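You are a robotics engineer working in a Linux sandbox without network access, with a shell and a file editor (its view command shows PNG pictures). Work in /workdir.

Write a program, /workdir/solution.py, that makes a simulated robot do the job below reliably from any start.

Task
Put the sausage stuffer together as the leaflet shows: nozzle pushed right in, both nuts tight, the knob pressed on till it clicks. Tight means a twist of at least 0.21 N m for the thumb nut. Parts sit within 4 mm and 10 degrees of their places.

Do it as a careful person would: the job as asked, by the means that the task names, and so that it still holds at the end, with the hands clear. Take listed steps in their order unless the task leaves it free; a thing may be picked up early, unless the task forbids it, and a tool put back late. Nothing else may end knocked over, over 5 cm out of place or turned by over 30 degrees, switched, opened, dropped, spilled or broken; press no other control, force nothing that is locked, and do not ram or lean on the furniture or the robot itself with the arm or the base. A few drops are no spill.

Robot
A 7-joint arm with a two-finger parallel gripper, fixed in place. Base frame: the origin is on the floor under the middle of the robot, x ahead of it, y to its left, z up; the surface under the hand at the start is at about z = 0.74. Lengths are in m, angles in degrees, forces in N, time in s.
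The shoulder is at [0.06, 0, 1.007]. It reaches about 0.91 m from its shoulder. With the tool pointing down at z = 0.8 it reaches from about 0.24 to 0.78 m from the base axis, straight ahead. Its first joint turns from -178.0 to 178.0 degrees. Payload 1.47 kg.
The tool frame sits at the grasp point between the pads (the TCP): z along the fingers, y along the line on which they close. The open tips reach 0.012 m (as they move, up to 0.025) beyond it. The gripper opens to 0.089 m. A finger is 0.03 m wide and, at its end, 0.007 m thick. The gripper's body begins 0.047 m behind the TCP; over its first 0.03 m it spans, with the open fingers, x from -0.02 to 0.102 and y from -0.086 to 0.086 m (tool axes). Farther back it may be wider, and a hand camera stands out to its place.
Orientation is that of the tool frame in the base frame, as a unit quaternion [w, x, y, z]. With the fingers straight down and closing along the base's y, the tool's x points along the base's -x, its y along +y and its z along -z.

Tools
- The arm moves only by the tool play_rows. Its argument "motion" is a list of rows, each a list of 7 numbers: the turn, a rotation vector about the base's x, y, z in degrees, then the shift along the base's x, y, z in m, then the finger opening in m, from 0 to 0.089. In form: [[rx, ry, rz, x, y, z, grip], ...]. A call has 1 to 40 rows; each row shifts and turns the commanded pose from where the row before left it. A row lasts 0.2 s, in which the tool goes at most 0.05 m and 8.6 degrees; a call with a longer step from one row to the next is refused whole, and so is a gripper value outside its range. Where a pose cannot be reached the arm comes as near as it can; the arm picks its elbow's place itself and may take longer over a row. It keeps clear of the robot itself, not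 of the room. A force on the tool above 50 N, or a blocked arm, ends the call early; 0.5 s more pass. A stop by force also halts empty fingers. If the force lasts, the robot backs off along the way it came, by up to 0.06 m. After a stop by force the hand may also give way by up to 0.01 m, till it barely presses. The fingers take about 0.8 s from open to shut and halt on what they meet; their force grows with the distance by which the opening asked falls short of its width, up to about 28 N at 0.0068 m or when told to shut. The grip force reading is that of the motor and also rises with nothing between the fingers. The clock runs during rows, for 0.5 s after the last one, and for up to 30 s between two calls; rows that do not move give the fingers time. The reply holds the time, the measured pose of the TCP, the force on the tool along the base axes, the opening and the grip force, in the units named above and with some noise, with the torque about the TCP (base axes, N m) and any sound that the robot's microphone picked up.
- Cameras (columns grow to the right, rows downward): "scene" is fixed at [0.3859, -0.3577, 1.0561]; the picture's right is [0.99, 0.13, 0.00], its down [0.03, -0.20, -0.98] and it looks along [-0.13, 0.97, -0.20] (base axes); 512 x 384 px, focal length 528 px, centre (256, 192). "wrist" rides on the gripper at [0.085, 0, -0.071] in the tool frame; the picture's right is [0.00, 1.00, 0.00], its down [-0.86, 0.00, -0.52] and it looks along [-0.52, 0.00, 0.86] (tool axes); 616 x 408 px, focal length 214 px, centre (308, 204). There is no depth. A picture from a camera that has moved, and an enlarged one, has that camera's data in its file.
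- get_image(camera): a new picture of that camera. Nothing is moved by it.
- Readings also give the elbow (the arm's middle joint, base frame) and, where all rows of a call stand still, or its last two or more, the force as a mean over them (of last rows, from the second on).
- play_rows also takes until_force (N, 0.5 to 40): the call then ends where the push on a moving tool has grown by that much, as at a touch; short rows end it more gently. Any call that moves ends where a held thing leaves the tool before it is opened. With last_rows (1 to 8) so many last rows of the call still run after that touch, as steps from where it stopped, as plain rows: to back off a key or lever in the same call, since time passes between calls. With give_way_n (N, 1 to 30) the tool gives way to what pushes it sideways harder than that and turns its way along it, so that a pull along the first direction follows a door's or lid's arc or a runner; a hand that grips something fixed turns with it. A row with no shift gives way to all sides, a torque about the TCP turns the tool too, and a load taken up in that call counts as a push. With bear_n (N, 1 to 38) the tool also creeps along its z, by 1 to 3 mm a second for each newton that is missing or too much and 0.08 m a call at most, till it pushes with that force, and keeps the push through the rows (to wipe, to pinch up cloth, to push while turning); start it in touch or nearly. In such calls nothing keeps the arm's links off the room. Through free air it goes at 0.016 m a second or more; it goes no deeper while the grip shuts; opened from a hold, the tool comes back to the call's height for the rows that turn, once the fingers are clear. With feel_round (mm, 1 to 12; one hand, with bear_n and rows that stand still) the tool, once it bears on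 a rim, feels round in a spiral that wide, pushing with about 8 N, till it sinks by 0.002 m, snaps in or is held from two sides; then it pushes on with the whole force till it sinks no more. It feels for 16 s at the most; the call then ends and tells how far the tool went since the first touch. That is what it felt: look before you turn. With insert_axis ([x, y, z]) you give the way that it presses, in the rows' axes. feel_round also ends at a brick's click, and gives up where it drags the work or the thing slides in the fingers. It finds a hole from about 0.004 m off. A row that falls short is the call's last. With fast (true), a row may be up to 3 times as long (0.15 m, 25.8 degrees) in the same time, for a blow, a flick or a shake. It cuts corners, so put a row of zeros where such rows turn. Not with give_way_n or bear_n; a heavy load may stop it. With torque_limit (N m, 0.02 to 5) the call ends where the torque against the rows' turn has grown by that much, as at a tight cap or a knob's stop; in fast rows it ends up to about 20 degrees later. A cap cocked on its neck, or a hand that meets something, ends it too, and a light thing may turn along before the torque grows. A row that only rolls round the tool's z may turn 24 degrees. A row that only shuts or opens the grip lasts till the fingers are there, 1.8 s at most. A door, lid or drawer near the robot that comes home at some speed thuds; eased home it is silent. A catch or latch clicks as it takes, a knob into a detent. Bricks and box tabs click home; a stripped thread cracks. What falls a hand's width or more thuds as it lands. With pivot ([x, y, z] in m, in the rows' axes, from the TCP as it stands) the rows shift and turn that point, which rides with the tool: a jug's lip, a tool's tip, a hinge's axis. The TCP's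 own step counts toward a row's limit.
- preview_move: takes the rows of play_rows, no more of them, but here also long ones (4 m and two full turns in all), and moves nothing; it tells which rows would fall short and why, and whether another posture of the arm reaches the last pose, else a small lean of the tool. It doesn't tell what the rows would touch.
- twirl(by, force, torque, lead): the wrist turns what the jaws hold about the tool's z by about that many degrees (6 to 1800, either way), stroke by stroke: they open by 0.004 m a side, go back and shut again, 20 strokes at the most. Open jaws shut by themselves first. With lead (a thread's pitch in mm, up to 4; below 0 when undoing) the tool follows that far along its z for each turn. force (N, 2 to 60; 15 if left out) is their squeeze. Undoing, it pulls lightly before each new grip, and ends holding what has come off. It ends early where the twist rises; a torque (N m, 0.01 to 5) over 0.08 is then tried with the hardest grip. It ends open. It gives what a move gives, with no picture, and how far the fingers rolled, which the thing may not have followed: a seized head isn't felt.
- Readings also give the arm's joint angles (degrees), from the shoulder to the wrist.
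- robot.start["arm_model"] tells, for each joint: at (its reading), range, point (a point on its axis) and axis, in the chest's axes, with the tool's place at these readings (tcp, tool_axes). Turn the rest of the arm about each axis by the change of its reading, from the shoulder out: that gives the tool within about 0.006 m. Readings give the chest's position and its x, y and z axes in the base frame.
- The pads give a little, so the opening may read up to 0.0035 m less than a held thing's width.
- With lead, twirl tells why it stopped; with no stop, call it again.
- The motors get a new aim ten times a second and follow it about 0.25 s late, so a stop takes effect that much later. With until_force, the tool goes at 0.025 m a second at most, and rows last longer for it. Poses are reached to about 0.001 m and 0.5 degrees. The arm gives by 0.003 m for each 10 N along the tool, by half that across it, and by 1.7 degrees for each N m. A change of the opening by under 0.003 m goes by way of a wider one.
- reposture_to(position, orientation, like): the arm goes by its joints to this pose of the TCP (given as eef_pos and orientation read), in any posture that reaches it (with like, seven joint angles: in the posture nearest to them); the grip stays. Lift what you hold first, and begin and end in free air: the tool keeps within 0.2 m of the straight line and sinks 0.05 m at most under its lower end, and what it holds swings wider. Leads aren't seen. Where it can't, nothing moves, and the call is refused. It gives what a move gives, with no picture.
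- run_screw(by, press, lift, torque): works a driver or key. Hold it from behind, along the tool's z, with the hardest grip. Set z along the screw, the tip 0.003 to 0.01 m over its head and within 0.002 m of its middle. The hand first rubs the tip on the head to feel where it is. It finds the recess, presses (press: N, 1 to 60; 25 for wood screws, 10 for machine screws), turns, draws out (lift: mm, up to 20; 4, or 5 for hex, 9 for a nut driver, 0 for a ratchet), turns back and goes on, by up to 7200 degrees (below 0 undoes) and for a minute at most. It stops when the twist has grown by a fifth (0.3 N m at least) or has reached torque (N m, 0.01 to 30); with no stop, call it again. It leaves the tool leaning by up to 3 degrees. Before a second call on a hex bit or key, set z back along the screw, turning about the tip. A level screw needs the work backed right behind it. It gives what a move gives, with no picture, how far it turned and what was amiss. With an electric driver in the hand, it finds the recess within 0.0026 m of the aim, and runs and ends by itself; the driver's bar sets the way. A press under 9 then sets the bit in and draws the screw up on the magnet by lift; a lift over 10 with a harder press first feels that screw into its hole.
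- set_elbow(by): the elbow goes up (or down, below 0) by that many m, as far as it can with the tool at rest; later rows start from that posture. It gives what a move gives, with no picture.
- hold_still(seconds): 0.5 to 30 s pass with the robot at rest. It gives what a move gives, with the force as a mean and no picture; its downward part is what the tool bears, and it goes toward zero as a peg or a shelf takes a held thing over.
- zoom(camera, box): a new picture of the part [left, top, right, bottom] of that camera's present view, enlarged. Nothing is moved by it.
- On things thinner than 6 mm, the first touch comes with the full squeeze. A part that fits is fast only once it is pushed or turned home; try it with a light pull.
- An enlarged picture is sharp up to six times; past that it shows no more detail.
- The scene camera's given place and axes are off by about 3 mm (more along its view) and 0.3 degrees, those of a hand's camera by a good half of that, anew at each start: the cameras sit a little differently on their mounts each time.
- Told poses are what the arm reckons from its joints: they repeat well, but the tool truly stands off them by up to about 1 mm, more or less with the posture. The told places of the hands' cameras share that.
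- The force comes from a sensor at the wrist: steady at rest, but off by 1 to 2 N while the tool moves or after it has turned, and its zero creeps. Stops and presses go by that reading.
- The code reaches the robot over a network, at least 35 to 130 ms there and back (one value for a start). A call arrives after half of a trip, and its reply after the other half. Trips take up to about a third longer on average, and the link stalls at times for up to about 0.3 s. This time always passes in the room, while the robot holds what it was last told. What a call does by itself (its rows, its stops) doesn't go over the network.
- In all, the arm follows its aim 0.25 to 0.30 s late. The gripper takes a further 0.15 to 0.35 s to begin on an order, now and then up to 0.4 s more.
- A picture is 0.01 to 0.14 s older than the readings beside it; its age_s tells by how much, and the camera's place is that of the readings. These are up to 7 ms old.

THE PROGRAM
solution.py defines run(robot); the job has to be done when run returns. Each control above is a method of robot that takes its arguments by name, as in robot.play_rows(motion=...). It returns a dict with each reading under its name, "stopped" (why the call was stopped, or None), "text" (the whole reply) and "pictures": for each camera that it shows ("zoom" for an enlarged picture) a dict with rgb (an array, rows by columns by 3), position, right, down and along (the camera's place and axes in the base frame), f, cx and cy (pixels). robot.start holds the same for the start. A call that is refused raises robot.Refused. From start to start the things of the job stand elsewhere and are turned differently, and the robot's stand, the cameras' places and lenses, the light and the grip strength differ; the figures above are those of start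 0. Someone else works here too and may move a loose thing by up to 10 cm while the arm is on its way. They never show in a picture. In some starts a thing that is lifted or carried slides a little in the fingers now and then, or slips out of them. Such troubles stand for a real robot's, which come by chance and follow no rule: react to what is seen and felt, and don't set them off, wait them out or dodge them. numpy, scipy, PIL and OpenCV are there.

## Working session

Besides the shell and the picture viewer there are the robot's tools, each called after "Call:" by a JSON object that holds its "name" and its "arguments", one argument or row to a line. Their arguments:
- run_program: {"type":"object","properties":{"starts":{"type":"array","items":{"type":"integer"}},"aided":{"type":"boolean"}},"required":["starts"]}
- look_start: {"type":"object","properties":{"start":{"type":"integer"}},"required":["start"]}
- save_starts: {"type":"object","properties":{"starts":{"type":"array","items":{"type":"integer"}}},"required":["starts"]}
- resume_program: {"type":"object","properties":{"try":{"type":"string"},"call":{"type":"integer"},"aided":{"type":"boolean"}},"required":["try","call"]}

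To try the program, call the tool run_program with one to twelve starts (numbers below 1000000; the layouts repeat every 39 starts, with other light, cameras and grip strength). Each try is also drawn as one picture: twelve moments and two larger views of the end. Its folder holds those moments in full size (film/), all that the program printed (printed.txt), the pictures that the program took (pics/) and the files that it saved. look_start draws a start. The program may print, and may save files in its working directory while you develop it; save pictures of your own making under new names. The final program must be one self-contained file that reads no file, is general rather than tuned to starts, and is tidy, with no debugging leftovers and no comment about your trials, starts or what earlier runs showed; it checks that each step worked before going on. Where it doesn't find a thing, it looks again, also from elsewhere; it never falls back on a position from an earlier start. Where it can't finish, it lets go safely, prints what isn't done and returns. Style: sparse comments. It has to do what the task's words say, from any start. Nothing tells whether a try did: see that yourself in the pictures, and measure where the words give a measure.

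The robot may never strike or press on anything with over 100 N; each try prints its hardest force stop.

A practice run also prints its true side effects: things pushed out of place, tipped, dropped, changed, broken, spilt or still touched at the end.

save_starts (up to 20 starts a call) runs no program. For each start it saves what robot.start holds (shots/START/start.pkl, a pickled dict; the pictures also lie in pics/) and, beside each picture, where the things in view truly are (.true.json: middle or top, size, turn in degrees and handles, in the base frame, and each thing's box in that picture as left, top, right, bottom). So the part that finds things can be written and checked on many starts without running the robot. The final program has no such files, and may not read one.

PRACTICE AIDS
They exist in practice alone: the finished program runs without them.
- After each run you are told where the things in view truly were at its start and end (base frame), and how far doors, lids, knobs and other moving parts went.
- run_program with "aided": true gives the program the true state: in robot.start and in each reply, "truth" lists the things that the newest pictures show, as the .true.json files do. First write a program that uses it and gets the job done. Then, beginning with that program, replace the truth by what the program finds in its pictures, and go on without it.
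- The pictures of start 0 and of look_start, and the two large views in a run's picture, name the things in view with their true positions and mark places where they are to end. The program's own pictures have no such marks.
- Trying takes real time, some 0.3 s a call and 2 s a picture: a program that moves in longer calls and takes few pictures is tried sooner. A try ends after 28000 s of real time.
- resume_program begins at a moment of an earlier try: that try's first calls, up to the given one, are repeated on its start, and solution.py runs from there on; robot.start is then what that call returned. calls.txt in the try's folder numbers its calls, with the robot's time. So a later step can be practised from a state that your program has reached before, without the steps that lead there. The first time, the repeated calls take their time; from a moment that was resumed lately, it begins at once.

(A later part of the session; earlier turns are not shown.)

```bash
cd /workdir; cat src/a_geometry.py src/b_vision.py
```

```text
"""Assembles the sausage stuffer: barrel, nozzle, piston, crossbar, two nuts, stop ring, knob.

Parts are found by matching their shapes to the cameras' pictures. Poses are 4 x 4 matrices in
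the base frame; lengths are in metres, except for the shapes, which are drawn in millimetres.
"""
import re
from contextlib import suppress
from functools import cached_property, lru_cache
from itertools import islice, product
from typing import NamedTuple

import cv2
import numpy as np
from scipy.spatial.transform import Rotation

MM = 0.001
X, Y, Z = np.eye(3)
TABLE_TOP = 0.74
BOARD_TOP = 0.754
RED, YELLOW, BLACK, WHITE, STEEL, GREY, BLUE = range(7)


# ---------------------------------------------------------------- geometry

def unit(v):
    return v / (np.linalg.norm(v, axis=-1, keepdims=True) + 1e-12)


def wrap(angle):
    return (angle + 180) % 360 - 180


def bearing(v):
    return np.degrees(np.arctan2(v[..., 1], v[..., 0]))


def angle_between(a, b):
    return np.degrees(np.arccos(np.clip((unit(a) * unit(b)).sum(-1), -1, 1)))


def shift(v):
    pose = np.eye(4)
    pose[:3, 3] = v
    return pose


def raised(pose, by):
    return shift(Z * by) @ pose


def turn(rotvec, about=(0, 0, 0)):
    pose = np.eye(4)
    pose[:3, :3] = Rotation.from_rotvec(rotvec, degrees=True).as_matrix()
    pose[:3, 3] = about - pose[:3, :3] @ about
    return pose


def inverse(pose):
    return np.linalg.inv(pose)


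def swing(a, b):
    """The smallest turn that takes direction a to direction b."""
    return turn(unit(np.cross(a, b)) * angle_between(a, b))


def apply(pose, points):
    return points @ pose[:3, :3].T + pose[:3, 3]


def difference(a, b):
    """Rotation vector (degrees) and shift that lead from pose a to pose b."""
    spin = Rotation.from_matrix(b[:3, :3] @ a[:3, :3].T).as_rotvec(degrees=True)
    return spin, b[:3, 3] - a[:3, 3]


def turn_between(a, b):
    """The angle between the orientations of poses."""
    return np.degrees(np.arccos(np.clip(((a * b)[..., :3, :3].sum((-1, -2)) - 1) / 2, -1, 1)))


def spread(length, spacing):
    count = max(1, int(np.ceil(length / spacing)))
    return (np.arange(count) + 0.5) / count


def thin(rows, most):
    return rows if len(rows) <= most else rows[np.linspace(0, len(rows) - 1, most).astype(int)]


def crossing(solids, points, ways, margin):
    """Where the lines points + t * ways enter and leave each convex solid, grown by margin."""
    depth = solids[..., :3] @ points.T + solids[..., 3:] - margin
    rate = solids[..., :3] @ np.atleast_2d(ways).T
    rate = np.where(np.abs(rate) < 1e-9, 1e-9, rate)
    t = -depth / rate
    return np.where(rate < 0, t, -np.inf).max(1), np.where(rate > 0, t, np.inf).min(1)


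def blocked(solids, points, eye, margin):
    if not len(solids) or not len(points):
        return np.zeros(len(points), bool)
    enter, leave = crossing(solids, points, eye - points, margin)
    return ((np.maximum(enter, 0) < leave) & (leave < 1)).any(0)


class Shape:
    """A rigid body as convex solids, sharp edges and coloured surface points."""
    SIDES = 12

    def __init__(self, spacing=4):
        self.spacing = spacing
        self.solids = np.zeros((0, self.SIDES + 2, 4))
        self.edges = np.zeros((0, 4, 3))     # point, tangent, normals of the two faces
        self.flanks = np.zeros((0, 9))       # centre, axis, radius, normal (outward, along)
        self.skin = np.zeros((0, 7))         # point, normal, colour

    def _solid(self, planes, at):
        planes = np.array(planes, float) * [1, 1, 1, MM]
        planes = np.resize(planes, (self.SIDES + 2, 4)) @ inverse(at)
        self.solids = np.concatenate([self.solids, planes[None]])

    def _edge(self, points, tangents, first, second, at):
        rows = np.stack(np.broadcast_arrays(points * MM, tangents, first, second), 1) @ at[:3, :3].T
        rows[:, 0] += at[:3, 3]
        self.edges = np.concatenate([self.edges, rows])

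    def _patch(self, points, normals, colour, at):
        normals = np.broadcast_to(normals, points.shape) @ at[:3, :3].T
        rows = np.c_[apply(at, points * MM), normals, np.full(len(points), colour)]
        self.skin = np.concatenate([self.skin, rows])

    def _spokes(self, radius, gap=0):
        share = spread(max(2 * np.pi * radius, 14 * self.spacing), self.spacing)
        angle = np.radians(-90 + gap + share * (360 - 2 * gap))
        return np.c_[np.cos(angle), np.sin(angle), 0 * angle]

    def lathe(self, profile, at=np.eye(4), gap=0):
        """A turned body. profile: (radius, height, colour) round its section, anticlockwise."""
        corners = np.array([corner[:2] for corner in profile], float)
        steps = np.roll(corners, -1, 0) - corners
        normals = unit(steps[:, ::-1] * [1, -1])
        for i, ((r, z), (dr, dz), (nr, nz)) in enumerate(zip(corners, steps, normals)):
            if r > 0:
                out = self._spokes(r, gap)
                before = out * normals[i - 1, 0] + Z * normals[i - 1, 1]
                self._edge(out * r + Z * z, np.cross(Z, out), before, out * nr + Z * nz, at)
            if dz < 0:
                continue
            for share in spread(np.hypot(dr, dz), self.spacing):
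                radius, height = r + share * dr, z + share * dz
                out = self._spokes(radius, gap)
                self._patch(out * radius + Z * height, out * nr + Z * nz, profile[i][2], at)
                if dz > 2 and not gap:
                    row = np.r_[apply(at, Z * height * MM), at[:3, 2], radius * MM, nr, nz]
                    self.flanks = np.concatenate([self.flanks, row[None]])
            if dz > 0:
                reach = (nr * r + nz * z) - nr * r * (1 - np.cos(np.pi / self.SIDES))
                sides = [(nr * np.cos(a), nr * np.sin(a), nz, -reach)
                         for a in np.arange(self.SIDES) * 2 * np.pi / self.SIDES]
                self._solid(sides + [(0, 0, -1, z), (0, 0, 1, -z - dz)], at)
        return self

    def block(self, low, high, colour, at=np.eye(4)):
        low, high = np.minimum(low, high), np.maximum(low, high)
        size, axes = high - low, np.eye(3)
        self._solid([(*-axes[i], low[i]) for i in range(3)] + [(*axes[i], -high[i]) for i in range(3)], at)
        for i, j, k in ((0, 1, 2), (1, 2, 0), (2, 0, 1)):
            line = low + np.outer(spread(size[i], self.spacing), axes[i] * size[i])
            sheet = (line[:, None] + np.outer(spread(size[j], self.spacing), axes[j] * size[j])).reshape(-1, 3)
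            for a in (0, 1):
                self._patch(sheet + a * axes[k] * size[k], axes[k] * (2 * a - 1), colour, at)
                for b in (0, 1):
                    points = line + a * axes[k] * size[k] + b * axes[j] * size[j]
                    self._edge(points, axes[i], axes[k] * (2 * a - 1), axes[j] * (2 * b - 1), at)
        return self

    def sampled(self, spacing):
        self.spacing = spacing
        return self

    def hole(self, x, radius, heights):
        out = self._spokes(radius)
        for height, facing in zip(heights, (-Z, Z)):
            self._edge(out * radius + X * x + Z * height, np.cross(Z, out), facing, -out, np.eye(4))
        self.skin = self.skin[np.hypot(self.skin[:, 0] / MM - x, self.skin[:, 1] / MM) > radius + 1]
        return self

    @cached_property
    def points(self):
        return np.concatenate([self.edges[:, 0], self.skin[:, :3]])

    @cached_property
    def bounds(self):
        middle = (self.points.min(0) + self.points.max(0)) / 2
        return middle, np.linalg.norm(self.points - middle, axis=1).max()

    def outline(self, eye):
        """Edge points facing the eye, as rows: point, tangent, whether it lies on a contour."""
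        facing = np.einsum('nij,nj->ni', self.edges[:, 2:], eye - self.edges[:, 0]) > 0
        rows = [np.c_[self.edges[:, 0], self.edges[:, 1], ~facing.all(1)][facing.any(1)]]
        centre, axis = self.flanks[:, :3], self.flanks[:, 3:6]
        radius, nr, nz = self.flanks[:, 6:].T[:, :, None]
        height = ((eye - centre) * axis).sum(1, keepdims=True)
        across = eye - centre - height * axis
        cosine = (nr * radius - nz * height) / (nr * np.linalg.norm(across, axis=1, keepdims=True) + 1e-9)
        for side in (-1, 1):
            out = cosine * unit(across) + side * np.sqrt(np.maximum(1 - cosine ** 2, 0)) * np.cross(axis, unit(across))
            found = np.c_[centre + radius * out, nr * axis - nz * out, np.ones(len(out))]
            rows.append(found[np.abs(cosine[:, 0]) < 1])
        rows = np.concatenate(rows)
        return rows[~blocked(self.solids, rows[:, :3], eye, -0.15 * MM)]

    def face(self, eye, most):
        """Some surface points that the eye sees, as rows: point, colour."""
        toward = (self.skin[:, 3:6] * unit(eye - self.skin[:, :3])).sum(1)
        rows = thin(self.skin[toward > 0.3], most)
        return rows[~blocked(self.solids, rows[:, :3], eye, -0.15 * MM)][:, [0, 1, 2, 6]]


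# ---------------------------------------------------------------- the things

POST_X = 64 * MM
OUTLET = shift(Z * 20 * MM) @ turn(X * 90)

BOARD = Shape(25).block((-440, -150, -14), (440, 150, 0), BLUE)
CRADLE = Shape().block((-18, -17, 4), (18, 1, 15), BLUE).block((-18, -17, 71), (18, 1, 82), BLUE)
COLLAR = [(31, 14, RED), (36, 14, RED), (36, 27.5, RED), (31, 27.5, RED)]
COLLAR_BACK = Shape(1.5).lathe(COLLAR, gap=158)
FRAME = Shape(11).block((-89.7, -49.8, 0), (89.7, 49.8, 11.5), RED).sampled(5).lathe(COLLAR, gap=29)
for post_x in (-POST_X, POST_X):
    FRAME.lathe([(0, 14, STEEL), (7, 14, STEEL), (7, 125, STEEL), (4, 125, STEEL), (4, 151, STEEL),
                 (3, 153, STEEL), (0, 153, STEEL)], shift(X * post_x))
TUBE, BARREL = (Shape(6).lathe([(0, 0, STEEL), (28.8, 0, STEEL), (28.8, 110, STEEL), (25.4, 110, STEEL),
                                (25.4, 4, STEEL), (0, 4, STEEL)]).sampled(3) for _ in range(2))
SPOUT = Shape(2)
for body in (BARREL, SPOUT):
    body.lathe([(9.2, 28, GREY), (12, 28, GREY), (12, 51.5, GREY), (9.2, 51.5, GREY)], OUTLET)
NOZZLE = Shape().lathe([(4.5, 0, WHITE), (7.7, 0, WHITE), (7.7, 18, WHITE), (13, 18, WHITE), (13, 24.2, WHITE),
                        (10.2, 24.2, WHITE), (7.5, 87.7, WHITE), (4.5, 87.7, WHITE)])
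PISTON = Shape(5).lathe([(0, 0, WHITE), (25.4, 0, STEEL), (25.4, 18, WHITE), (6, 18, STEEL), (6, 154.2, STEEL),
                         (4, 154.2, STEEL), (4, 165.8, STEEL), (3, 167, STEEL), (0, 167, STEEL)])
CROSSBAR = Shape(5).block((-80, -15, 0), (80, 15, 13), RED)
CROSSBAR.hole(-64, 4.7, (0, 13)).hole(0, 7, (0, 13)).hole(64, 4.7, (0, 13))
NUT = Shape(3).lathe([(4.2, 0, YELLOW), (8, 0, YELLOW), (8, 7.5, BLACK), (15, 7.5, BLACK), (15, 18, BLACK),
                      (4.2, 18, BLACK)])
RING = Shape(3).lathe([(6.5, 0, YELLOW), (12, 0, YELLOW), (12, 17.8, YELLOW), (6.5, 17.8, YELLOW)])
KNOB = Shape().lathe([(4.5, 0, WHITE), (10, 0, WHITE), (10, 18, WHITE), (21, 18, WHITE), (21, 28.2, WHITE),
                      (15, 34, WHITE), (0, 34, WHITE)])


def finger_reach(opening):
    """How far the finger tips stand beyond the TCP."""
    return np.sqrt(0.055 ** 2 - (opening / 2 - 0.009) ** 2) - 0.030


@lru_cache(maxsize=None)
def hand_shape(opening_mm):
    half, tip = opening_mm / 2, finger_reach(opening_mm * MM) / MM
    hand = Shape(9)
    for side in (-1, 1):
        hand.block((-15, side * half, tip - 40), (15, side * (half + 8), tip), BLACK)
        hand.block((-16, side * half, tip - 56), (16, side * (half + 20), tip - 34), BLACK)
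        hand.block((-16, side * 10, -95), (16, side * max(half + 42, 60), tip - 50), BLACK)
    hand.sampled(20)
    hand.block((-29, -52, -85), (29, 52, -47), WHITE)
    hand.block((-40, -54, -185), (40, 54, -85), WHITE)
    hand.block((-60, -19, -124), (-30, 19, -80), BLACK)
    hand.block((30, -8, -136), (90, 8, -88), BLACK)
    hand.block((72, -16, -106), (113, 16, -63), BLACK)
    hand.block((-55, -55, -290), (55, 55, -185), WHITE)
    return hand


class Thing:
    """A shape with its present pose; pose is None while it is lost."""

    def __init__(self, name, shape, pose=None):
        self.name, self.shape, self.pose = name, shape, pose
        self.middle, self.radius = shape.bounds

    @property
    def centre(self):
        return apply(self.pose, self.middle)

    @property
    def solids(self):
        return self.shape.solids @ inverse(self.pose)

    @property
    def points(self):
        return apply(self.pose, self.shape.points)

    def gaps(self, points):
        """About how far outside this thing each point lies."""
        solids = self.solids
        return (solids[..., :3] @ points.T + solids[..., 3:]).max(1).min(0)


def hand_at(pose, opening):
    return Thing('hand', hand_shape(round(opening / MM)), pose)


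# ---------------------------------------------------------------- pictures

FINE = (3 * MM, 1.5 * MM, 0.8 * MM)
COARSE = (7 * MM, *FINE)
UNSHIFTED = np.zeros((1, 3))


def ramp(value, zero, one):
    return np.clip((value - zero) / (one - zero), 0, 1)


def camera_pose(picture):
    pose = shift(picture['position'])
    pose[:3, :3] = Rotation.from_matrix(np.c_[picture['right'], picture['down'], picture['along']]).as_matrix()
    return pose


class View:
    """One picture with its camera. mount is the camera's pose in the tool frame."""
    BINS = 8

    def __init__(self, picture, mount, hand):
        self.rgb = picture['rgb'].astype(np.float32)
        self.mount, self.hand = mount, hand
        self.f, self.middle = picture['f'], np.array([picture['cx'], picture['cy']])
        self.size = np.array(self.rgb.shape[1::-1])
        red, green, blue = cv2.blur(self.rgb, (5, 5)).transpose(2, 0, 1)
        board = (blue > 1.6 * red + 5) & (blue > 1.15 * green)
        self.rgb /= np.percentile(blue[board], 60) if board.mean() > 0.02 else 140
        self._levels, self._maps = {}, {}

    @property
    def pose(self):
        return self.hand.pose @ self.mount

    @property
    def eye(self):
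        return self.pose[:3, 3]

    def project(self, points):
        local = apply(inverse(self.pose), points)
        depth = np.maximum(local[..., 2], 1e-3)
        return self.middle + self.f * local[..., :2] / depth[..., None], depth

    def shows(self, points, others):
        """Which points lie in the picture, clear of the hand and the other things."""
        pixels, _ = self.project(points)
        seen = ((pixels > 3) & (pixels < self.size - 3)).all(1)
        if seen.any():
            middle = points[seen].mean(0)
            extent = np.linalg.norm(points[seen] - middle, axis=1).max()
            way = self.eye - middle
            for other in [self.hand, *others]:
                share = np.clip((other.centre - middle) @ way / (way @ way), 0, 1)
                if np.linalg.norm(middle + share * way - other.centre) < other.radius + extent:
                    margin = 0.7 * MM if other is self.hand else -0.1 * MM
                    seen[seen] = ~blocked(other.solids, points[seen], self.eye, margin)
        return seen

    def level(self, grain, depth):
        """The number of halvings after which a pixel is about grain wide at this depth."""
        return int(np.clip(np.round(np.log2(grain * self.f / depth)), 0, 4))

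    def image(self, level):
        if level not in self._levels:
            small = cv2.resize(self.rgb, None, fx=0.5 ** level, fy=0.5 ** level, interpolation=cv2.INTER_AREA)
            self._levels[level] = cv2.GaussianBlur(small, (0, 0), 0.7)
        return self._levels[level]

    def maps(self, level):
        """Per pixel, from 0 to 1: an edge in each of BINS directions, then each colour."""
        if level not in self._maps:
            image = self.image(level)
            gx, gy = (cv2.Sobel(np.sqrt(image + 0.02), cv2.CV_32F, *order) / 8 for order in ((1, 0), (0, 1)))
            slopes = [np.linalg.norm(gx * np.cos(a) + gy * np.sin(a), axis=2)
                      for a in np.arange(self.BINS, dtype=np.float32) * np.pi / self.BINS]
            steepest = cv2.dilate(np.max(slopes, 0), np.ones((5, 5)))
            edges = [ramp(slopes[i] - slopes[i - self.BINS // 2], 0.004, 0.022) * ramp(slopes[i] / (steepest + 1e-6), 0.15, 0.6)
                     for i in range(self.BINS)]
            r, g, b = image.transpose(2, 0, 1)
            top, low = image.max(2), image.min(2)
            red = ramp((r - np.maximum(g, b)) / (top + 0.1), 0.1, 0.28)
            yellow = ramp((np.minimum(r, g) - b) / (top + 0.1), 0.14, 0.3) * ramp(g / (r + 0.01), 0.45, 0.6)
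            blue = ramp((b - r) / (top + 0.1), 0.25, 0.42)
            plain = (1 - red) * (1 - yellow) * (1 - blue)
            colours = [red * (1 - yellow), yellow, plain * ramp(top, 0.95, 0.72), plain * ramp(low, 0.45, 0.75),
                       0.6 + 0.4 * plain, plain, blue]
            self._maps[level] = np.array(edges + colours, np.float32)
        return self._maps[level]

    def read(self, level, layers, points):
        maps = self.maps(level)
        pixels = (self.project(points)[0] * 0.5 ** level).astype(int)
        return maps[layers, pixels[..., 1].clip(0, maps.shape[1] - 1), pixels[..., 0].clip(0, maps.shape[2] - 1)]

    def edge_points(self, shape, pose, others, contours=False, most=900):
        """The shape's visible edge points, their normals in the picture, and the share in view."""
        rows = shape.outline(apply(inverse(pose), self.eye))
        rows = thin(rows[rows[:, 6] > 0] if contours else rows, most)
        points, tangents = apply(pose, rows[:, :3]), rows[:, 3:6] @ pose[:3, :3].T
        seen = self.shows(points, others)
        points, tangents = points[seen], tangents[seen]
        along = unit(self.project(points + tangents * 1e-4)[0] - self.project(points)[0])
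        return points, along[:, ::-1] * [1, -1], seen.sum() / max(len(seen), 1)

    def edge_offsets(self, points, normals, reach):
        """How far along its normal the picture's edge lies from each point, and how clear it is."""
        pixels, depth = self.project(points)
        level = self.level(reach / 5, np.median(depth))
        step = np.maximum(reach / 5 * self.f / depth * 0.5 ** level, 0.45)
        steps = np.arange(-8, 9)
        line = pixels[:, None] * 0.5 ** level - 0.5 + (normals * step[:, None])[:, None] * steps[:, None]
        aside = (normals[:, ::-1] * [1, -1] * step[:, None])[:, None]
        profile = sum(cv2.remap(self.image(level), (line + k * aside).astype(np.float32), None, cv2.INTER_LINEAR,
                                borderMode=cv2.BORDER_REPLICATE) for k in (-1.5, 0, 1.5)) / 3
        profile = np.sqrt(profile + 0.02)
        slope = np.linalg.norm(profile[:, 2:] - profile[:, :-2], axis=2) / (2 * step[:, None])
        left, here, right = slope[:, :-2], slope[:, 1:-1], slope[:, 2:]
        merit = np.sqrt(here) * np.exp(-(steps[2:-2] / 6) ** 2) * ((here >= left) & (here > right))
        best = np.arange(len(points)), merit.argmax(1)
        fine = 0.5 * (left[best] - right[best]) / np.minimum(left[best] - 2 * here[best] + right[best], -1e-9)
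        offset = (steps[2:-2][best[1]] + fine.clip(-1, 1)) * step * 2 ** level * depth / self.f
        return offset, ramp(here[best], 0.004, 0.025) * (merit[best] > 0)

    def evidence(self, shape, pose, others, grain, shifts=UNSHIFTED, most=200, contours=True):
        """How well the shape's edges and colours show at each shift from pose, and the share in view."""
        points, normals, share = self.edge_points(shape, pose, others, contours, most)
        face = shape.face(apply(inverse(pose), self.eye), max(50, most // 2))
        spots = apply(pose, face[:, :3])
        seen = self.shows(spots, others)
        if len(points) < 6 or seen.sum() < 2:
            return np.zeros(len(shifts)), np.zeros(len(shifts)), 0
        level = self.level(grain, np.median(self.project(points)[1]))
        bins = np.round(bearing(normals) / 180 * self.BINS).astype(int) % self.BINS
        edges = self.read(level, bins, points + shifts[:, None])
        colours = self.read(level, self.BINS + face[seen, 3].astype(int), spots[seen] + shifts[:, None])
        return edges.mean(1), colours.mean(1), share


def likeness(shape, pose, views, others, grain, shifts=UNSHIFTED, most=90, contours=True):
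    """How well the pictures show the shape at each shift from pose (0 to 1), and how much is in view."""
    total, shares = np.zeros(len(shifts)), [1e-9]
    for view in views:
        distance = view.project(apply(pose, shape.bounds[0]))[1]
        edges, colours, share = view.evidence(shape, pose, others, max(grain, 0.006 * distance), shifts, most, contours)
        total += share * edges * colours
        shares.append(share)
    return total / sum(shares), max(shares)


def fit(thing, views, others, slack, reaches=FINE, axes=np.eye(3), riders=(), calibrate=False):
    """Moves the thing, and the riders with it, onto its edges in the pictures.

    slack: how far it may be off, as turns (degrees) about and shifts along the three axes.
    With calibrate, the mount of the pictures' camera is fitted too.
    """
    slack = np.r_[np.radians(slack[:3]), slack[3:], np.array([0.005] * 3 + [0.003] * 3) * calibrate]
    group, moved = [thing, *riders], np.zeros(12)
    for reach in np.repeat(reaches, 2):
        rows, offsets, weights = [], [], []
        for view, member in product(views, group):
            hiders = [other for other in {*others, *group} if other is not member]
            points, normals, _ = view.edge_points(member.shape, member.pose, hiders)
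            if len(points) < 6:
                continue
            offset, clear = view.edge_offsets(points, normals, reach)
            local = apply(inverse(view.pose), points)
            push = np.c_[normals, -(normals * local[:, :2]).sum(1) / local[:, 2]]
            world = push @ view.pose[:3, :3].T
            rows.append(np.c_[np.cross(points - thing.centre, world) @ axes, world @ axes, -np.cross(local, push), -push])
            offsets.append(offset)
            weights.append(clear / (0.6 * MM + local[:, 2] / view.f) ** 2)
        if not rows:
            return
        rows, offsets, weights = np.concatenate(rows) * slack, np.concatenate(offsets), np.concatenate(weights)
        step = np.zeros(12)
        for _ in range(5):
            weighted = rows.T * weights / (1 + ((offsets - rows @ step) / (reach / 3)) ** 2)
            step = np.linalg.solve(weighted @ rows + np.eye(12), weighted @ offsets - moved)
        moved += step
        spin, slide, camera_spin, camera_slide = (step * slack).reshape(4, 3)
        motion = shift(axes @ slide) @ turn(np.degrees(axes @ spin), thing.centre)
        for member in group:
            member.pose = motion @ member.pose
        if calibrate:
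            views[0].mount[:] = views[0].mount @ shift(camera_slide) @ turn(np.degrees(camera_spin))


class Imprint:
    """The edges of a held part just where a picture showed them, by which to follow it if it slides."""

    def __init__(self, part, view):
        points, normals, _ = view.edge_points(part.shape, part.pose, [])
        across = normals @ view.pose[:3, :2].T
        for reach in FINE[1:]:
            offsets, clear = view.edge_offsets(points, normals, reach)
            points = points + across * offsets[:, None]
        tangents = np.cross(across, view.pose[:3, 2]) @ part.pose[:3, :3]
        self.rows = np.c_[apply(inverse(part.pose), points), tangents, clear][clear > 0.6]
        self.bounds, self.solids = part.shape.bounds, part.shape.solids

    def outline(self, _eye):
        return self.rows

    def support(self, pose, view):
        """The share of the edges that the picture shows at this pose."""
        points, normals, _ = view.edge_points(self, pose, [])
        if len(points) < 6:
            return 0
        offsets, clear = view.edge_offsets(points, normals, FINE[-1])
        near = abs(offsets) < 0.2 * MM + 0.0012 * view.project(points)[1]
        return np.average(near & (clear > 0.2), weights=normals[:, 1] ** 2 + 0.05)

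    def track(self, pose, view):
        """The part's pose, changed only if the picture clearly shows it elsewhere."""
        best = self.support(pose, view), pose
        if best[0] < 0.6:
            needed, tool = best[0] + 0.2, view.hand.pose
            for drop, spin in product((0, 3, -3, 6, 10, 15), (0, 8, -8)):
                guess = Thing('held', self, shift(-Z * drop * MM) @ turn(tool[:3, 1] * spin, tool[:3, 3]) @ pose)
                fit(guess, [view], [], (1, 6, 1, 3 * MM, 0.4 * MM, 4 * MM), axes=tool[:3, :3])
                support = self.support(guess.pose, view)
                if support > max(needed, best[0] + 0.02):
                    best = support, guess.pose
        return best[1]
```

```bash
cd /workdir; cat src/c_arm.py src/d_bench.py
```

```text
# ---------------------------------------------------------------- the arm

SHOULDER = np.array([0.06, 0, 1.007])
UPPER_ARM, FOREARM, WRIST_OFFSET, HAND_LENGTH = 0.2977, 0.3512, 0.076, 0.247
WIDE_OPEN = 0.088
TOUCH = 6


class Failure(Exception):
    """The job cannot be finished."""


class Upset(Exception):
    """A step went wrong in a way that a new look and a new try may mend."""


class Slip(Upset):
    """The part is not in the fingers."""


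class Jam(Upset):
    """The part does not come back out of its seat."""


def tool_pose(position, azimuth, lean=0):
    """Fingers down, camera side toward azimuth, finger tips swung toward that side by lean."""
    azimuth, lean = np.broadcast_arrays(azimuth, lean)
    angles = np.stack([azimuth, -lean, np.full(lean.shape, 180)], -1)
    pose = np.tile(np.eye(4), lean.shape + (1, 1))
    rotations = Rotation.from_euler('ZYX', angles.reshape(-1, 3), degrees=True)
    pose[..., :3, :3] = rotations.as_matrix().reshape(lean.shape + (3, 3))
    pose[..., :3, 3] = position
    return pose


def heading(azimuth):
    return np.stack([np.cos(np.radians(azimuth)), np.sin(np.radians(azimuth)), 0 * azimuth], -1)


def station(pose):
    """A tool pose as seen from the shoulder: radius, bearing, height, camera side, lean."""
    arm = pose[..., :3, 3] - SHOULDER
    azimuth = bearing(pose[..., :3, 1]) + 90
    lean = np.degrees(np.arctan2((pose[..., :3, 2] * heading(azimuth)).sum(-1), -pose[..., 2, 2]))
    return np.stack([np.hypot(arm[..., 0], arm[..., 1]), bearing(arm), pose[..., 2, 3],
                     wrap(azimuth - bearing(arm)), lean], -1)


def at_station(stations):
    radius, direction, height, side, lean = np.moveaxis(stations, -1, 0)
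    position = SHOULDER * [1, 1, 0] + heading(direction) * radius[..., None] + Z * height[..., None]
    return tool_pose(position, direction + side, lean)


def posture(pose):
    """Joint angles with the elbow straight up, and a strain that passes 1 where that posture fails."""
    def about(axis, a, b):
        return np.degrees(np.arctan2((np.cross(a, b) * axis).sum(-1), (a * b).sum(-1)))

    fingers = pose[..., :3, 2]
    flange = pose[..., :3, 3] - HAND_LENGTH * fingers - SHOULDER
    offset = unit(flange * [1, 1, 0])
    for _ in range(6):
        wrist = flange - WRIST_OFFSET * offset
        span, flat = np.linalg.norm(wrist, axis=-1), np.hypot(wrist[..., 0], wrist[..., 1])
        rise = np.degrees(np.arctan2(wrist[..., 2], flat))
        at_wrist, at_shoulder = (np.degrees(np.arccos(np.clip((a * a + span ** 2 - b * b) / (2 * a * span), -1, 1)))
                                 for a, b in ((FOREARM, UPPER_ARM), (UPPER_ARM, FOREARM)))
        pitch = np.radians(rise - at_wrist - 12.75)[..., None]
        forearm = heading(bearing(wrist)) * np.cos(pitch) + Z * np.sin(pitch)
        hinge = unit(np.cross(forearm, fingers))
        offset = np.cross(fingers, hinge)
    q2 = 90 - rise - at_shoulder - 10.15
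    q5 = about(forearm, heading(bearing(wrist) + 90), hinge)
    q6 = angle_between(forearm, fingers)
    q7 = about(fingers, offset, pose[..., :3, 0])
    joints = np.stack([bearing(wrist), q2, 0 * q2, at_wrist + at_shoulder + 22.9, q5, q6, q7], -1)
    camera = pose[..., :3, 3] + pose[..., :3, :3] @ np.array([0.1, 0, -0.07]) - SHOULDER
    limits = [(span - 0.60) / 0.043, (0.19 - span) / 0.05, (0.16 - flat) / 0.05, (24 - q6) / 12, (abs(q5) - 60) / 35,
              (abs(q7) - 150) / 28, (0.16 - np.hypot(camera[..., 0], camera[..., 1])) / 0.06]
    return joints, np.maximum(np.max(limits, 0), 0)


class Arm:
    """Moves the robot and takes its pictures."""

    def __init__(self, robot):
        self.robot, self.reading = robot, robot.start
        self.aim, self.opening = self.pose, WIDE_OPEN
        self.clicked = False
        self.wrist_view, self.scene_view = (
            View(picture, inverse(self.pose) @ camera_pose(picture), self.hand)
            for picture in (robot.start['pictures']['wrist'], robot.start['pictures']['scene']))

    @property
    def pose(self):
        pose = shift(self.reading['eef_pos'])
        pose[:3, :3] = Rotation.from_quat(np.roll(self.reading['orientation'], -1)).as_matrix()
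        return pose

    @property
    def width(self):
        return self.reading['grip_width']

    @property
    def hand(self):
        return hand_at(self.pose, self.width)

    def look(self, points=None, margin=0):
        """A new picture from the hand, enlarged round the points if any are given."""
        whole = self.wrist_view
        if points is None:
            return View(self.robot.get_image(camera='wrist')['pictures']['wrist'], whole.mount, self.hand)
        points = np.reshape(points, (-1, 1, 3)) + margin * np.r_[np.eye(3), -np.eye(3)]
        pixels = whole.project(apply(whole.hand.pose @ inverse(self.pose), points))[0].clip(0, whole.size)
        low, high = pixels.min((0, 1)) - 8, pixels.max((0, 1)) + 8
        half = whole.size / 2 * np.clip(((high - low) / whole.size).max(), 1 / 6, 1)
        middle = ((low + high) / 2).clip(half, whole.size - half)
        box = np.r_[middle - half, middle + half].clip(0, np.tile(whole.size, 2))
        return View(self.robot.zoom(camera='wrist', box=box.tolist())['pictures']['zoom'], whole.mount, self.hand)

    def call(self, control, **arguments):
        """Runs one of the robot's controls; True if it was cut short."""
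        self.reading = getattr(self.robot, control)(**arguments)
        stopped, text = self.reading['stopped'] or '', self.reading['text']
        cut_short = bool(stopped) or 'out of reach' in text
        self.clicked |= bool(re.search('heard:.*(snap|click)', text))
        if cut_short or control != 'play_rows' or 'bear_n' in arguments:
            self.aim = self.pose
        if 'left the tool' in stopped:
            raise Slip('the part slipped out of the fingers')
        if 'passed its limit' in stopped or 'blocked' in stopped:
            raise Upset(stopped)
        return cut_short

    def play(self, steps, **options):
        """Plays steps (turn and shift); True if they were cut short."""
        rows = [[*map(float, step), float(self.opening)] for step in steps]
        return any(self.call('play_rows', motion=rows[i:i + 40], **options) for i in range(0, len(rows), 40))

    def follow(self, poses, stride=0.035, rest=0, **options):
        steps = []
        for pose in poses:
            spin, slide = difference(self.aim, pose)
            count = int(max(np.linalg.norm(slide) / stride, np.linalg.norm(spin) / 8.3)) + 1
            steps += [np.r_[spin, slide] / count] * count
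            self.aim = pose
        return self.play(steps + [np.zeros(6)] * rest, **options)

    def nudge(self, by, stride=0.012):
        self.follow([shift(by) @ self.aim], stride, rest=1)

    def place_exactly(self, pose):
        self.follow([pose], 0.015, rest=1)
        slide = difference(self.pose, pose)[1]
        if 0.8 * MM < np.linalg.norm(slide) < 5 * MM:
            self.play([np.r_[0, 0, 0, 0.7 * slide], np.zeros(6)])

    def feel(self, by, force=TOUCH, stride=0.004):
        """Shifts the tool until it meets something; True if it did."""
        return self.follow([shift(by) @ self.aim], stride, until_force=force)

    def grip(self, opening):
        self.opening = min(opening, WIDE_OPEN)
        self.play([np.zeros(6)])

    def unwind(self, position, side):
        """Rolls the upright tool round to that camera side, the way that the last joint allows."""
        azimuth = bearing(self.aim[:3, 1]) + 90
        by_joint = self.reading['joint angles'][6] + side
        roll = by_joint + wrap(bearing(position - SHOULDER) + side - azimuth - by_joint)
        self.follow(tool_pose(position, azimuth + roll * np.linspace(0, 1, int(abs(roll) / 8) + 2)), rest=1)

    @property
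    def elbow_swing(self):
        return abs(self.reading['joint angles'][2])

    def raise_elbow(self):
        for _ in range(4):
            if 30 < self.elbow_swing < 90:
                self.call('set_elbow', by=0.3)

    def repose(self, pose):
        """Goes to pose by the joints, ending with the elbow up, if the robot finds a way."""
        quaternion = np.roll(Rotation.from_matrix(pose[:3, :3]).as_quat(), 1)
        with suppress(self.robot.Refused):
            self.call('reposture_to', position=pose[:3, 3].tolist(), orientation=quaternion.tolist(),
                      like=posture(pose)[0].tolist())


# ---------------------------------------------------------------- what is on the bench

HINT, FOUND, LIKELY, CERTAIN = 0.25, 0.42, 0.48, 0.68
TILE = 0.08
LEANINGS = (14, 28, 45, 68, 82, 91, 103, 115, 135, 157)
ON_BENCH = (0, 0, 6, 6 * MM, 6 * MM, 0)
ANY_WAY = (8, 8, 8, 6 * MM, 6 * MM, 6 * MM)


class Part(Thing):
    """A piece of the stuffer.

    width and held: its size across, and the stretches of its z axis, where the fingers may hold it (mm).
    tilts: the slopes of its z axis on which it can rest, the usual one first.
    bulk: its shape without what stands out to one side.
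    steepest: the greatest slope that it may take when it leans on something.
    """

    def __init__(self, name, shape, colour, width=0, held=(), tilts=(0,), bulk=None, oblong=False, steepest=160):
        super().__init__(name, shape)
        self.bulk = bulk or shape
        self.colour, self.width, self.held = colour, width * MM, np.array(held) * MM
        self.tilts, self.oblong = tilts, oblong
        self.leanings = [tilt for tilt in LEANINGS if tilt < steepest and abs(np.subtract(tilts, tilt)).min() > 5]
        self.enough = FOUND if colour == STEEL else 0.55
        self.grain = np.clip(self.radius / 14, 2.5 * MM, 6 * MM)
        self.seat = None
        self.views, self.missed_grips = [], []

    @property
    def tilt(self):
        return angle_between(self.pose[:3, 2], Z)

    @property
    def resting_tilt(self):
        return min(self.tilts, key=lambda tilt: abs(tilt - self.tilt))

    @property
    def level(self):
        return abs(self.pose[2, 2]) > 0.999

    def rotations(self, tilt):
        if tilt % 180 == 0:
            azimuths = np.arange(0, 180, 7.5) if self.oblong else [0]
        else:
            azimuths = np.arange(0, 360, 10 if self.radius > 0.03 else 20)
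        return [turn(Z * azimuth) @ turn(X * tilt) for azimuth in azimuths]


class Bench:
    """The board and the parts, as last seen."""

    def __init__(self):
        self.board, self.cradle = Thing('board', BOARD), Thing('cradle', CRADLE)
        self.frame = Part('frame', FRAME, RED, oblong=True, steepest=0)
        self.barrel = Part('barrel', BARREL, STEEL, 57.6, [(70, 110), (45, 85)], (0, 90), TUBE, steepest=120)
        self.nozzle = Part('nozzle', NOZZLE, WHITE, 19, [(58, 88), (46, 76), (40, 70), (28, 58), (34, 64)], (90, 94))
        self.piston = Part('piston', PISTON, WHITE, 12, [(112, 152), (50, 90)], (0, 97))
        self.crossbar = Part('crossbar', CROSSBAR, RED, 30, [(0, 13)], oblong=True, steepest=100)
        self.nuts = [Part(name, NUT, BLACK, 30, [(7.5, 18)], (0, 90, 47, 180)) for name in ('first nut', 'second nut')]
        self.ring = Part('stop ring', RING, YELLOW, 24, [(0, 18)], (0, 90), steepest=90)
        self.knob = Part('knob', KNOB, WHITE, 42, [(18, 28)], (0, 57, 180, 90))
        self.parts = [self.frame, self.crossbar, self.barrel, self.piston, self.nozzle, self.knob, self.ring, *self.nuts]
        self.mishap = np.full(3, np.inf)    # where the hand was when something last went wrong

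    def others(self, *skipped):
        return [part for part in (*self.parts, self.cradle) if part.pose is not None and part not in skipped]

    def loose(self, *skipped):
        return [part for part in self.parts[1:] if part.pose is not None and not part.seat and part not in skipped]

    def built(self):
        return [part for part in self.parts if part.seat]

    def support(self, points, margin=0, base=True):
        """The height of the table, the board or the frame's base under each point."""
        height = np.full(points.shape[:-1], TABLE_TOP)
        for slab, size in ((self.board, (0.44, 0.15)), (self.frame, (0.09, 0.05)))[:1 + base]:
            if slab.pose is not None:
                height += 14 * MM * (abs(apply(inverse(slab.pose), points)[..., :2]) < np.add(size, margin)).all(-1)
        return height

    def ground(self, points, margin, aside):
        """Like support, but with the leaflet that leans behind the board, taken to stand aside nearer."""
        x, y, _ = np.moveaxis(apply(inverse(self.board.pose), points), -1, 0)
        leaflet = np.minimum(TABLE_TOP + 1.4 * (y + aside - 0.177), 1.01) * (abs(x) < 0.27 + aside)
        return np.maximum(self.support(points, margin), leaflet)

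    def rise(self, bodies, obstacles, aside, under):
        """How far the bodies must go up to stand clear above the ground and the obstacles."""
        points = np.concatenate([body.points for body in bodies])
        need = (self.ground(points, min(aside, under), aside) + under - points[:, 2]).max()
        cloud = np.concatenate([points[:0]] + [thing.points for thing in obstacles])
        cloud = cloud[((cloud > points.min(0) - aside - 0.03) & (cloud < points.max(0) + [aside, aside, 1])).all(1)]
        solids = np.concatenate([body.solids for body in bodies])
        margins = aside * np.hypot(solids[..., :1], solids[..., 1:2]) + under * abs(solids[..., 2:3])
        enter, leave = crossing(solids, cloud, Z, margins)
        return np.max(-enter[enter < leave], initial=need)

    def find_board(self, views):
        """Finds the board as the rectangle of its size that takes in the most blue."""
        cell, count = 0.01, 240
        x, y = (np.indices((count, count))[::-1] - count // 2) * cell
        spots = np.c_[x.ravel(), y.ravel(), np.full(x.size, BOARD_TOP)]
        blue, seen = np.zeros((2, len(spots)), bool)
        for view in views:
            shown = view.shows(spots, [])
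            blue |= shown & (view.read(1, View.BINS + BLUE, spots) > 0.8)
            seen |= shown
        evidence = (1.3 * blue - 0.3 * seen).reshape(x.shape)
        best = 0.08 / cell ** 2, None
        for angle in range(0, 180, 2):
            rotation = cv2.getRotationMatrix2D((count // 2, count // 2), angle, 1)
            merit = cv2.boxFilter(cv2.warpAffine(evidence, rotation, x.shape), -1, (89, 31), normalize=False)
            _, top, _, corner = cv2.minMaxLoc(merit)
            if top > best[0]:
                best = top, turn(Z * angle) @ shift([*(np.array(corner) - count // 2) * cell, BOARD_TOP])
        if best[1] is None:
            return False
        self.board.pose = best[1] @ turn(Z * 180 * (best[1][:3, 1] @ best[1][:3, 3] < 0))
        fit(self.board, views, self.others(), (0, 0, 3, 0.03, 0.03, 0), (30 * MM, 15 * MM, 6 * MM, 3 * MM))
        return True

    def tiles(self, part, views):
        """The middles of the squares of the bench that show the part's colour, the likeliest first."""
        count = round(TILE / (4 * MM))
        x, y = np.meshgrid((np.arange(13 * count) + 0.5) / count - 6.5, (np.arange(5 * count) + 0.5) / count - 2.5)
        height = 0.07 if part.colour == STEEL else 0.014
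        spots = apply(self.board.pose, np.c_[x.ravel() * TILE, y.ravel() * TILE, np.full(x.size, height)])
        total, seen_by = np.zeros(len(spots)), np.full(len(spots), 0.2)
        others = [other for other in self.others(part) if other is not self.cradle and other.colour == part.colour]
        for view in views:
            seen = np.concatenate([view.shows(row, others) for row in np.array_split(spots, len(x))])
            level = view.level(4 * MM, np.linalg.norm(view.eye - self.board.centre))
            colour = view.read(level, View.BINS + part.colour, spots)
            total += seen * (ramp(colour, 0.6, 1) if part.colour == STEEL else colour)
            seen_by += seen
        share = cv2.blur((total / seen_by).reshape(x.shape), (3, 3))
        size = int(np.sort(np.ptp(part.shape.points, axis=0))[1] / (4 * MM)) + 4
        merit = share - 0.7 * cv2.morphologyEx(share, cv2.MORPH_OPEN, np.ones((size, size)))
        merit = merit.reshape(5, count, 13, count).max((1, 3)).ravel()
        middles = spots.reshape(5, count, 13, count, 3).mean((1, 3)).reshape(-1, 3)
        return [middles[i] for i in np.argsort(-merit) if merit[i] > 0.1]

    def score(self, part, views, pose=None, grain=1.5 * MM):
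        scores, share = likeness(part.shape, part.pose if pose is None else pose, views, self.others(part), grain)
        return scores[0], share

    def sharpen(self, part, views, level):
        """Fits a roughly placed part to the pictures; level keeps it standing on what is under it."""
        others = self.others(part)
        slack = ON_BENCH if level else ANY_WAY
        bulk = Thing(part.name, part.bulk, part.pose)
        fit(bulk, views, others, slack, (2 * part.grain, part.grain, *FINE))
        part.pose = bulk.pose
        if part is self.barrel:
            self.find_spout(views, range(0, 360, 4), (0, 180) if abs(part.pose[2, 2]) < 0.5 else (0,))
            fit(part, views, others, slack, FINE[1:])

    def find_spout(self, views, spins, flips=(0,)):
        """Turns the barrel about its axis, or end for end, to where the pictures show its spout."""
        tube = Thing('tube', TUBE, self.barrel.pose)
        hiders, floor = [tube, *self.others(self.barrel)], tube.points[:, 2].min() - 3 * MM

        def merit(pose):
            if apply(pose, SPOUT.points)[:, 2].min() < floor:
                return -1
            found = [view.evidence(SPOUT, pose, hiders, 0.7 * MM) for view in views]
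            total = sum(share * edges[0] * colours[0] ** 2 for edges, colours, share in found)
            return total / max(sum(share for *_, share in found), 0.6)

        self.barrel.pose = max((tube.pose @ turn(Z * spin) @ turn(X * flip, tube.middle)
                                for spin, flip in product(spins, flips)), key=merit)

    def overlaps(self, part):
        skin = thin(part.shape.skin, 200)
        core = apply(part.pose, skin[:, :3] - 4 * MM * skin[:, 3:6])
        return any((other.gaps(core) < -1.5 * MM).mean() > 0.04 for other in self.others(part, self.cradle))

    def on_board(self, part):
        return np.allclose(self.support(part.points, base=part is not self.frame), BOARD_TOP)

    def plausible(self, part):
        """Whether the part, as placed, rests on something and clear of the others."""
        x, y, _ = apply(inverse(self.board.pose), part.centre)
        sunk = (self.support(part.points, -4 * MM, part is not self.frame) - part.points[:, 2]).max()
        return abs(x) < 0.5 and -0.175 < y < 0.21 and abs(sunk) < 8 * MM and not self.overlaps(part)

    def in_the_open(self, part):
        return np.ptp(self.ground(part.points, 0, 8 * MM)) == 0 and \
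            all(other.gaps(part.points).min() > 3 * MM for other in self.others(part))

    def balanced(self, part):
        """Whether the points at which the part, as placed, touches something lie round its middle."""
        if abs(part.tilt - part.resting_tilt) < 3:
            return True
        points = thin(part.points, 600)
        heights = points[:, 2] - self.ground(points, 2 * MM, 8 * MM)
        gaps = np.min([heights, *(other.gaps(points) for other in self.others(part))], 0)
        reaches = (points[gaps < 4 * MM] - points.mean(0)) @ heading(np.arange(0, 360, 15)).T
        return reaches.max(0, initial=-1).min() > -5 * MM

    def judge(self, part, views, pose, level):
        """Sharpens a guess at the part's pose and scores it; unusual ways of lying count for less."""
        part.pose = pose
        self.sharpen(part, views, level)
        needless_tilt = not level and abs(part.pose[2, 2]) > 0.985 and self.in_the_open(part)
        if needless_tilt or not self.plausible(part):
            return 0, None
        score, share = self.score(part, views)
        score = (score + 2 * likeness(part.shape, part.pose, views, self.others(part), 1.5 * MM, most=200, contours=False)[0][0]) / 3
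        oddities = not level, abs(part.tilt - part.tilts[0]) > 8, not self.on_board(part), not self.balanced(part)
        return score * ramp(share, 0.15, 0.6) - np.dot(oddities, (0.03 * (part.tilts[0] == 0), 0.02, 0.03, 0.15)), part.pose

    def match(self, part, views, spot, span, tilts):
        """The best score and pose for the part in a square round the spot, resting at one of the tilts."""
        steps = np.linspace(-span / 2, span / 2, int(span / part.grain) + 2)
        shifts = np.array([(x, y, 0) for x in steps for y in steps]) @ self.board.pose[:3, :3].T
        spot = np.r_[spot[:2], BOARD_TOP]
        views = [view for view in views if view.shows(spot + thin(shifts, 20), []).any()]
        others, guesses = self.others(part), []
        for tilt in tilts:
            for rotation in part.rotations(tilt):
                pose = shift(spot) @ rotation @ shift(-part.bulk.bounds[0])
                edges = apply(pose, part.bulk.edges[:, 0])
                foot = edges[edges[:, 2] < edges[:, 2].min() + MM].mean(0)
                pose = raised(pose, BOARD_TOP - edges[:, 2].min())
                shifts[:, 2] = self.support(foot + shifts, 5 * MM, part is not self.frame) - BOARD_TOP
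                scores, _ = likeness(part.bulk, pose, views, others, part.grain, shifts, 50)
                peaks = scores == cv2.dilate(scores.reshape(len(steps), -1), np.ones((3, 3))).ravel()
                guesses += [(scores[i], tilt, shift(shifts[i]) @ pose) for i in np.nonzero(peaks & (scores > HINT))[0]]
        guesses.sort(key=lambda guess: -guess[0])
        found = []
        for tilt in tilts:
            rivals = [guess for guess in guesses if guess[1] == tilt]
            for rough, _, pose in rivals[:3]:
                if rough > 0.7 * (rivals if tilt in part.tilts else guesses)[0][0]:
                    found.append(self.judge(part, views, pose, tilt % 180 == 0))
        found.sort(key=lambda entry: -entry[0])
        found += [self.judge(part, views, pose, False) for score, pose in found[:3] if score > 0]
        part.pose = None
        return max([(0, None), *found], key=lambda entry: entry[0])

    def search(self, part, views):
        """Scores and poses at which the pictures may show the part, the likeliest first."""
        part.pose = None
        near, far, found = [], [], []
        for spot in self.tiles(part, views):
            (near if np.linalg.norm((spot - self.mishap)[:2]) < 0.17 else far).append(spot)
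        for spots, tilts, least in ((near, part.tilts, part.enough), (near, part.leanings, part.enough),
                                    (far, part.tilts[:1], part.enough), (far, part.tilts[1:], HINT)):
            for spot in spots:
                found.append(self.match(part, views, spot, TILE, tilts))
                if found[-1][0] > CERTAIN:
                    yield found.pop()
            found.sort(key=lambda entry: entry[0])
            while found and found[-1][0] > least:
                yield found.pop()
```

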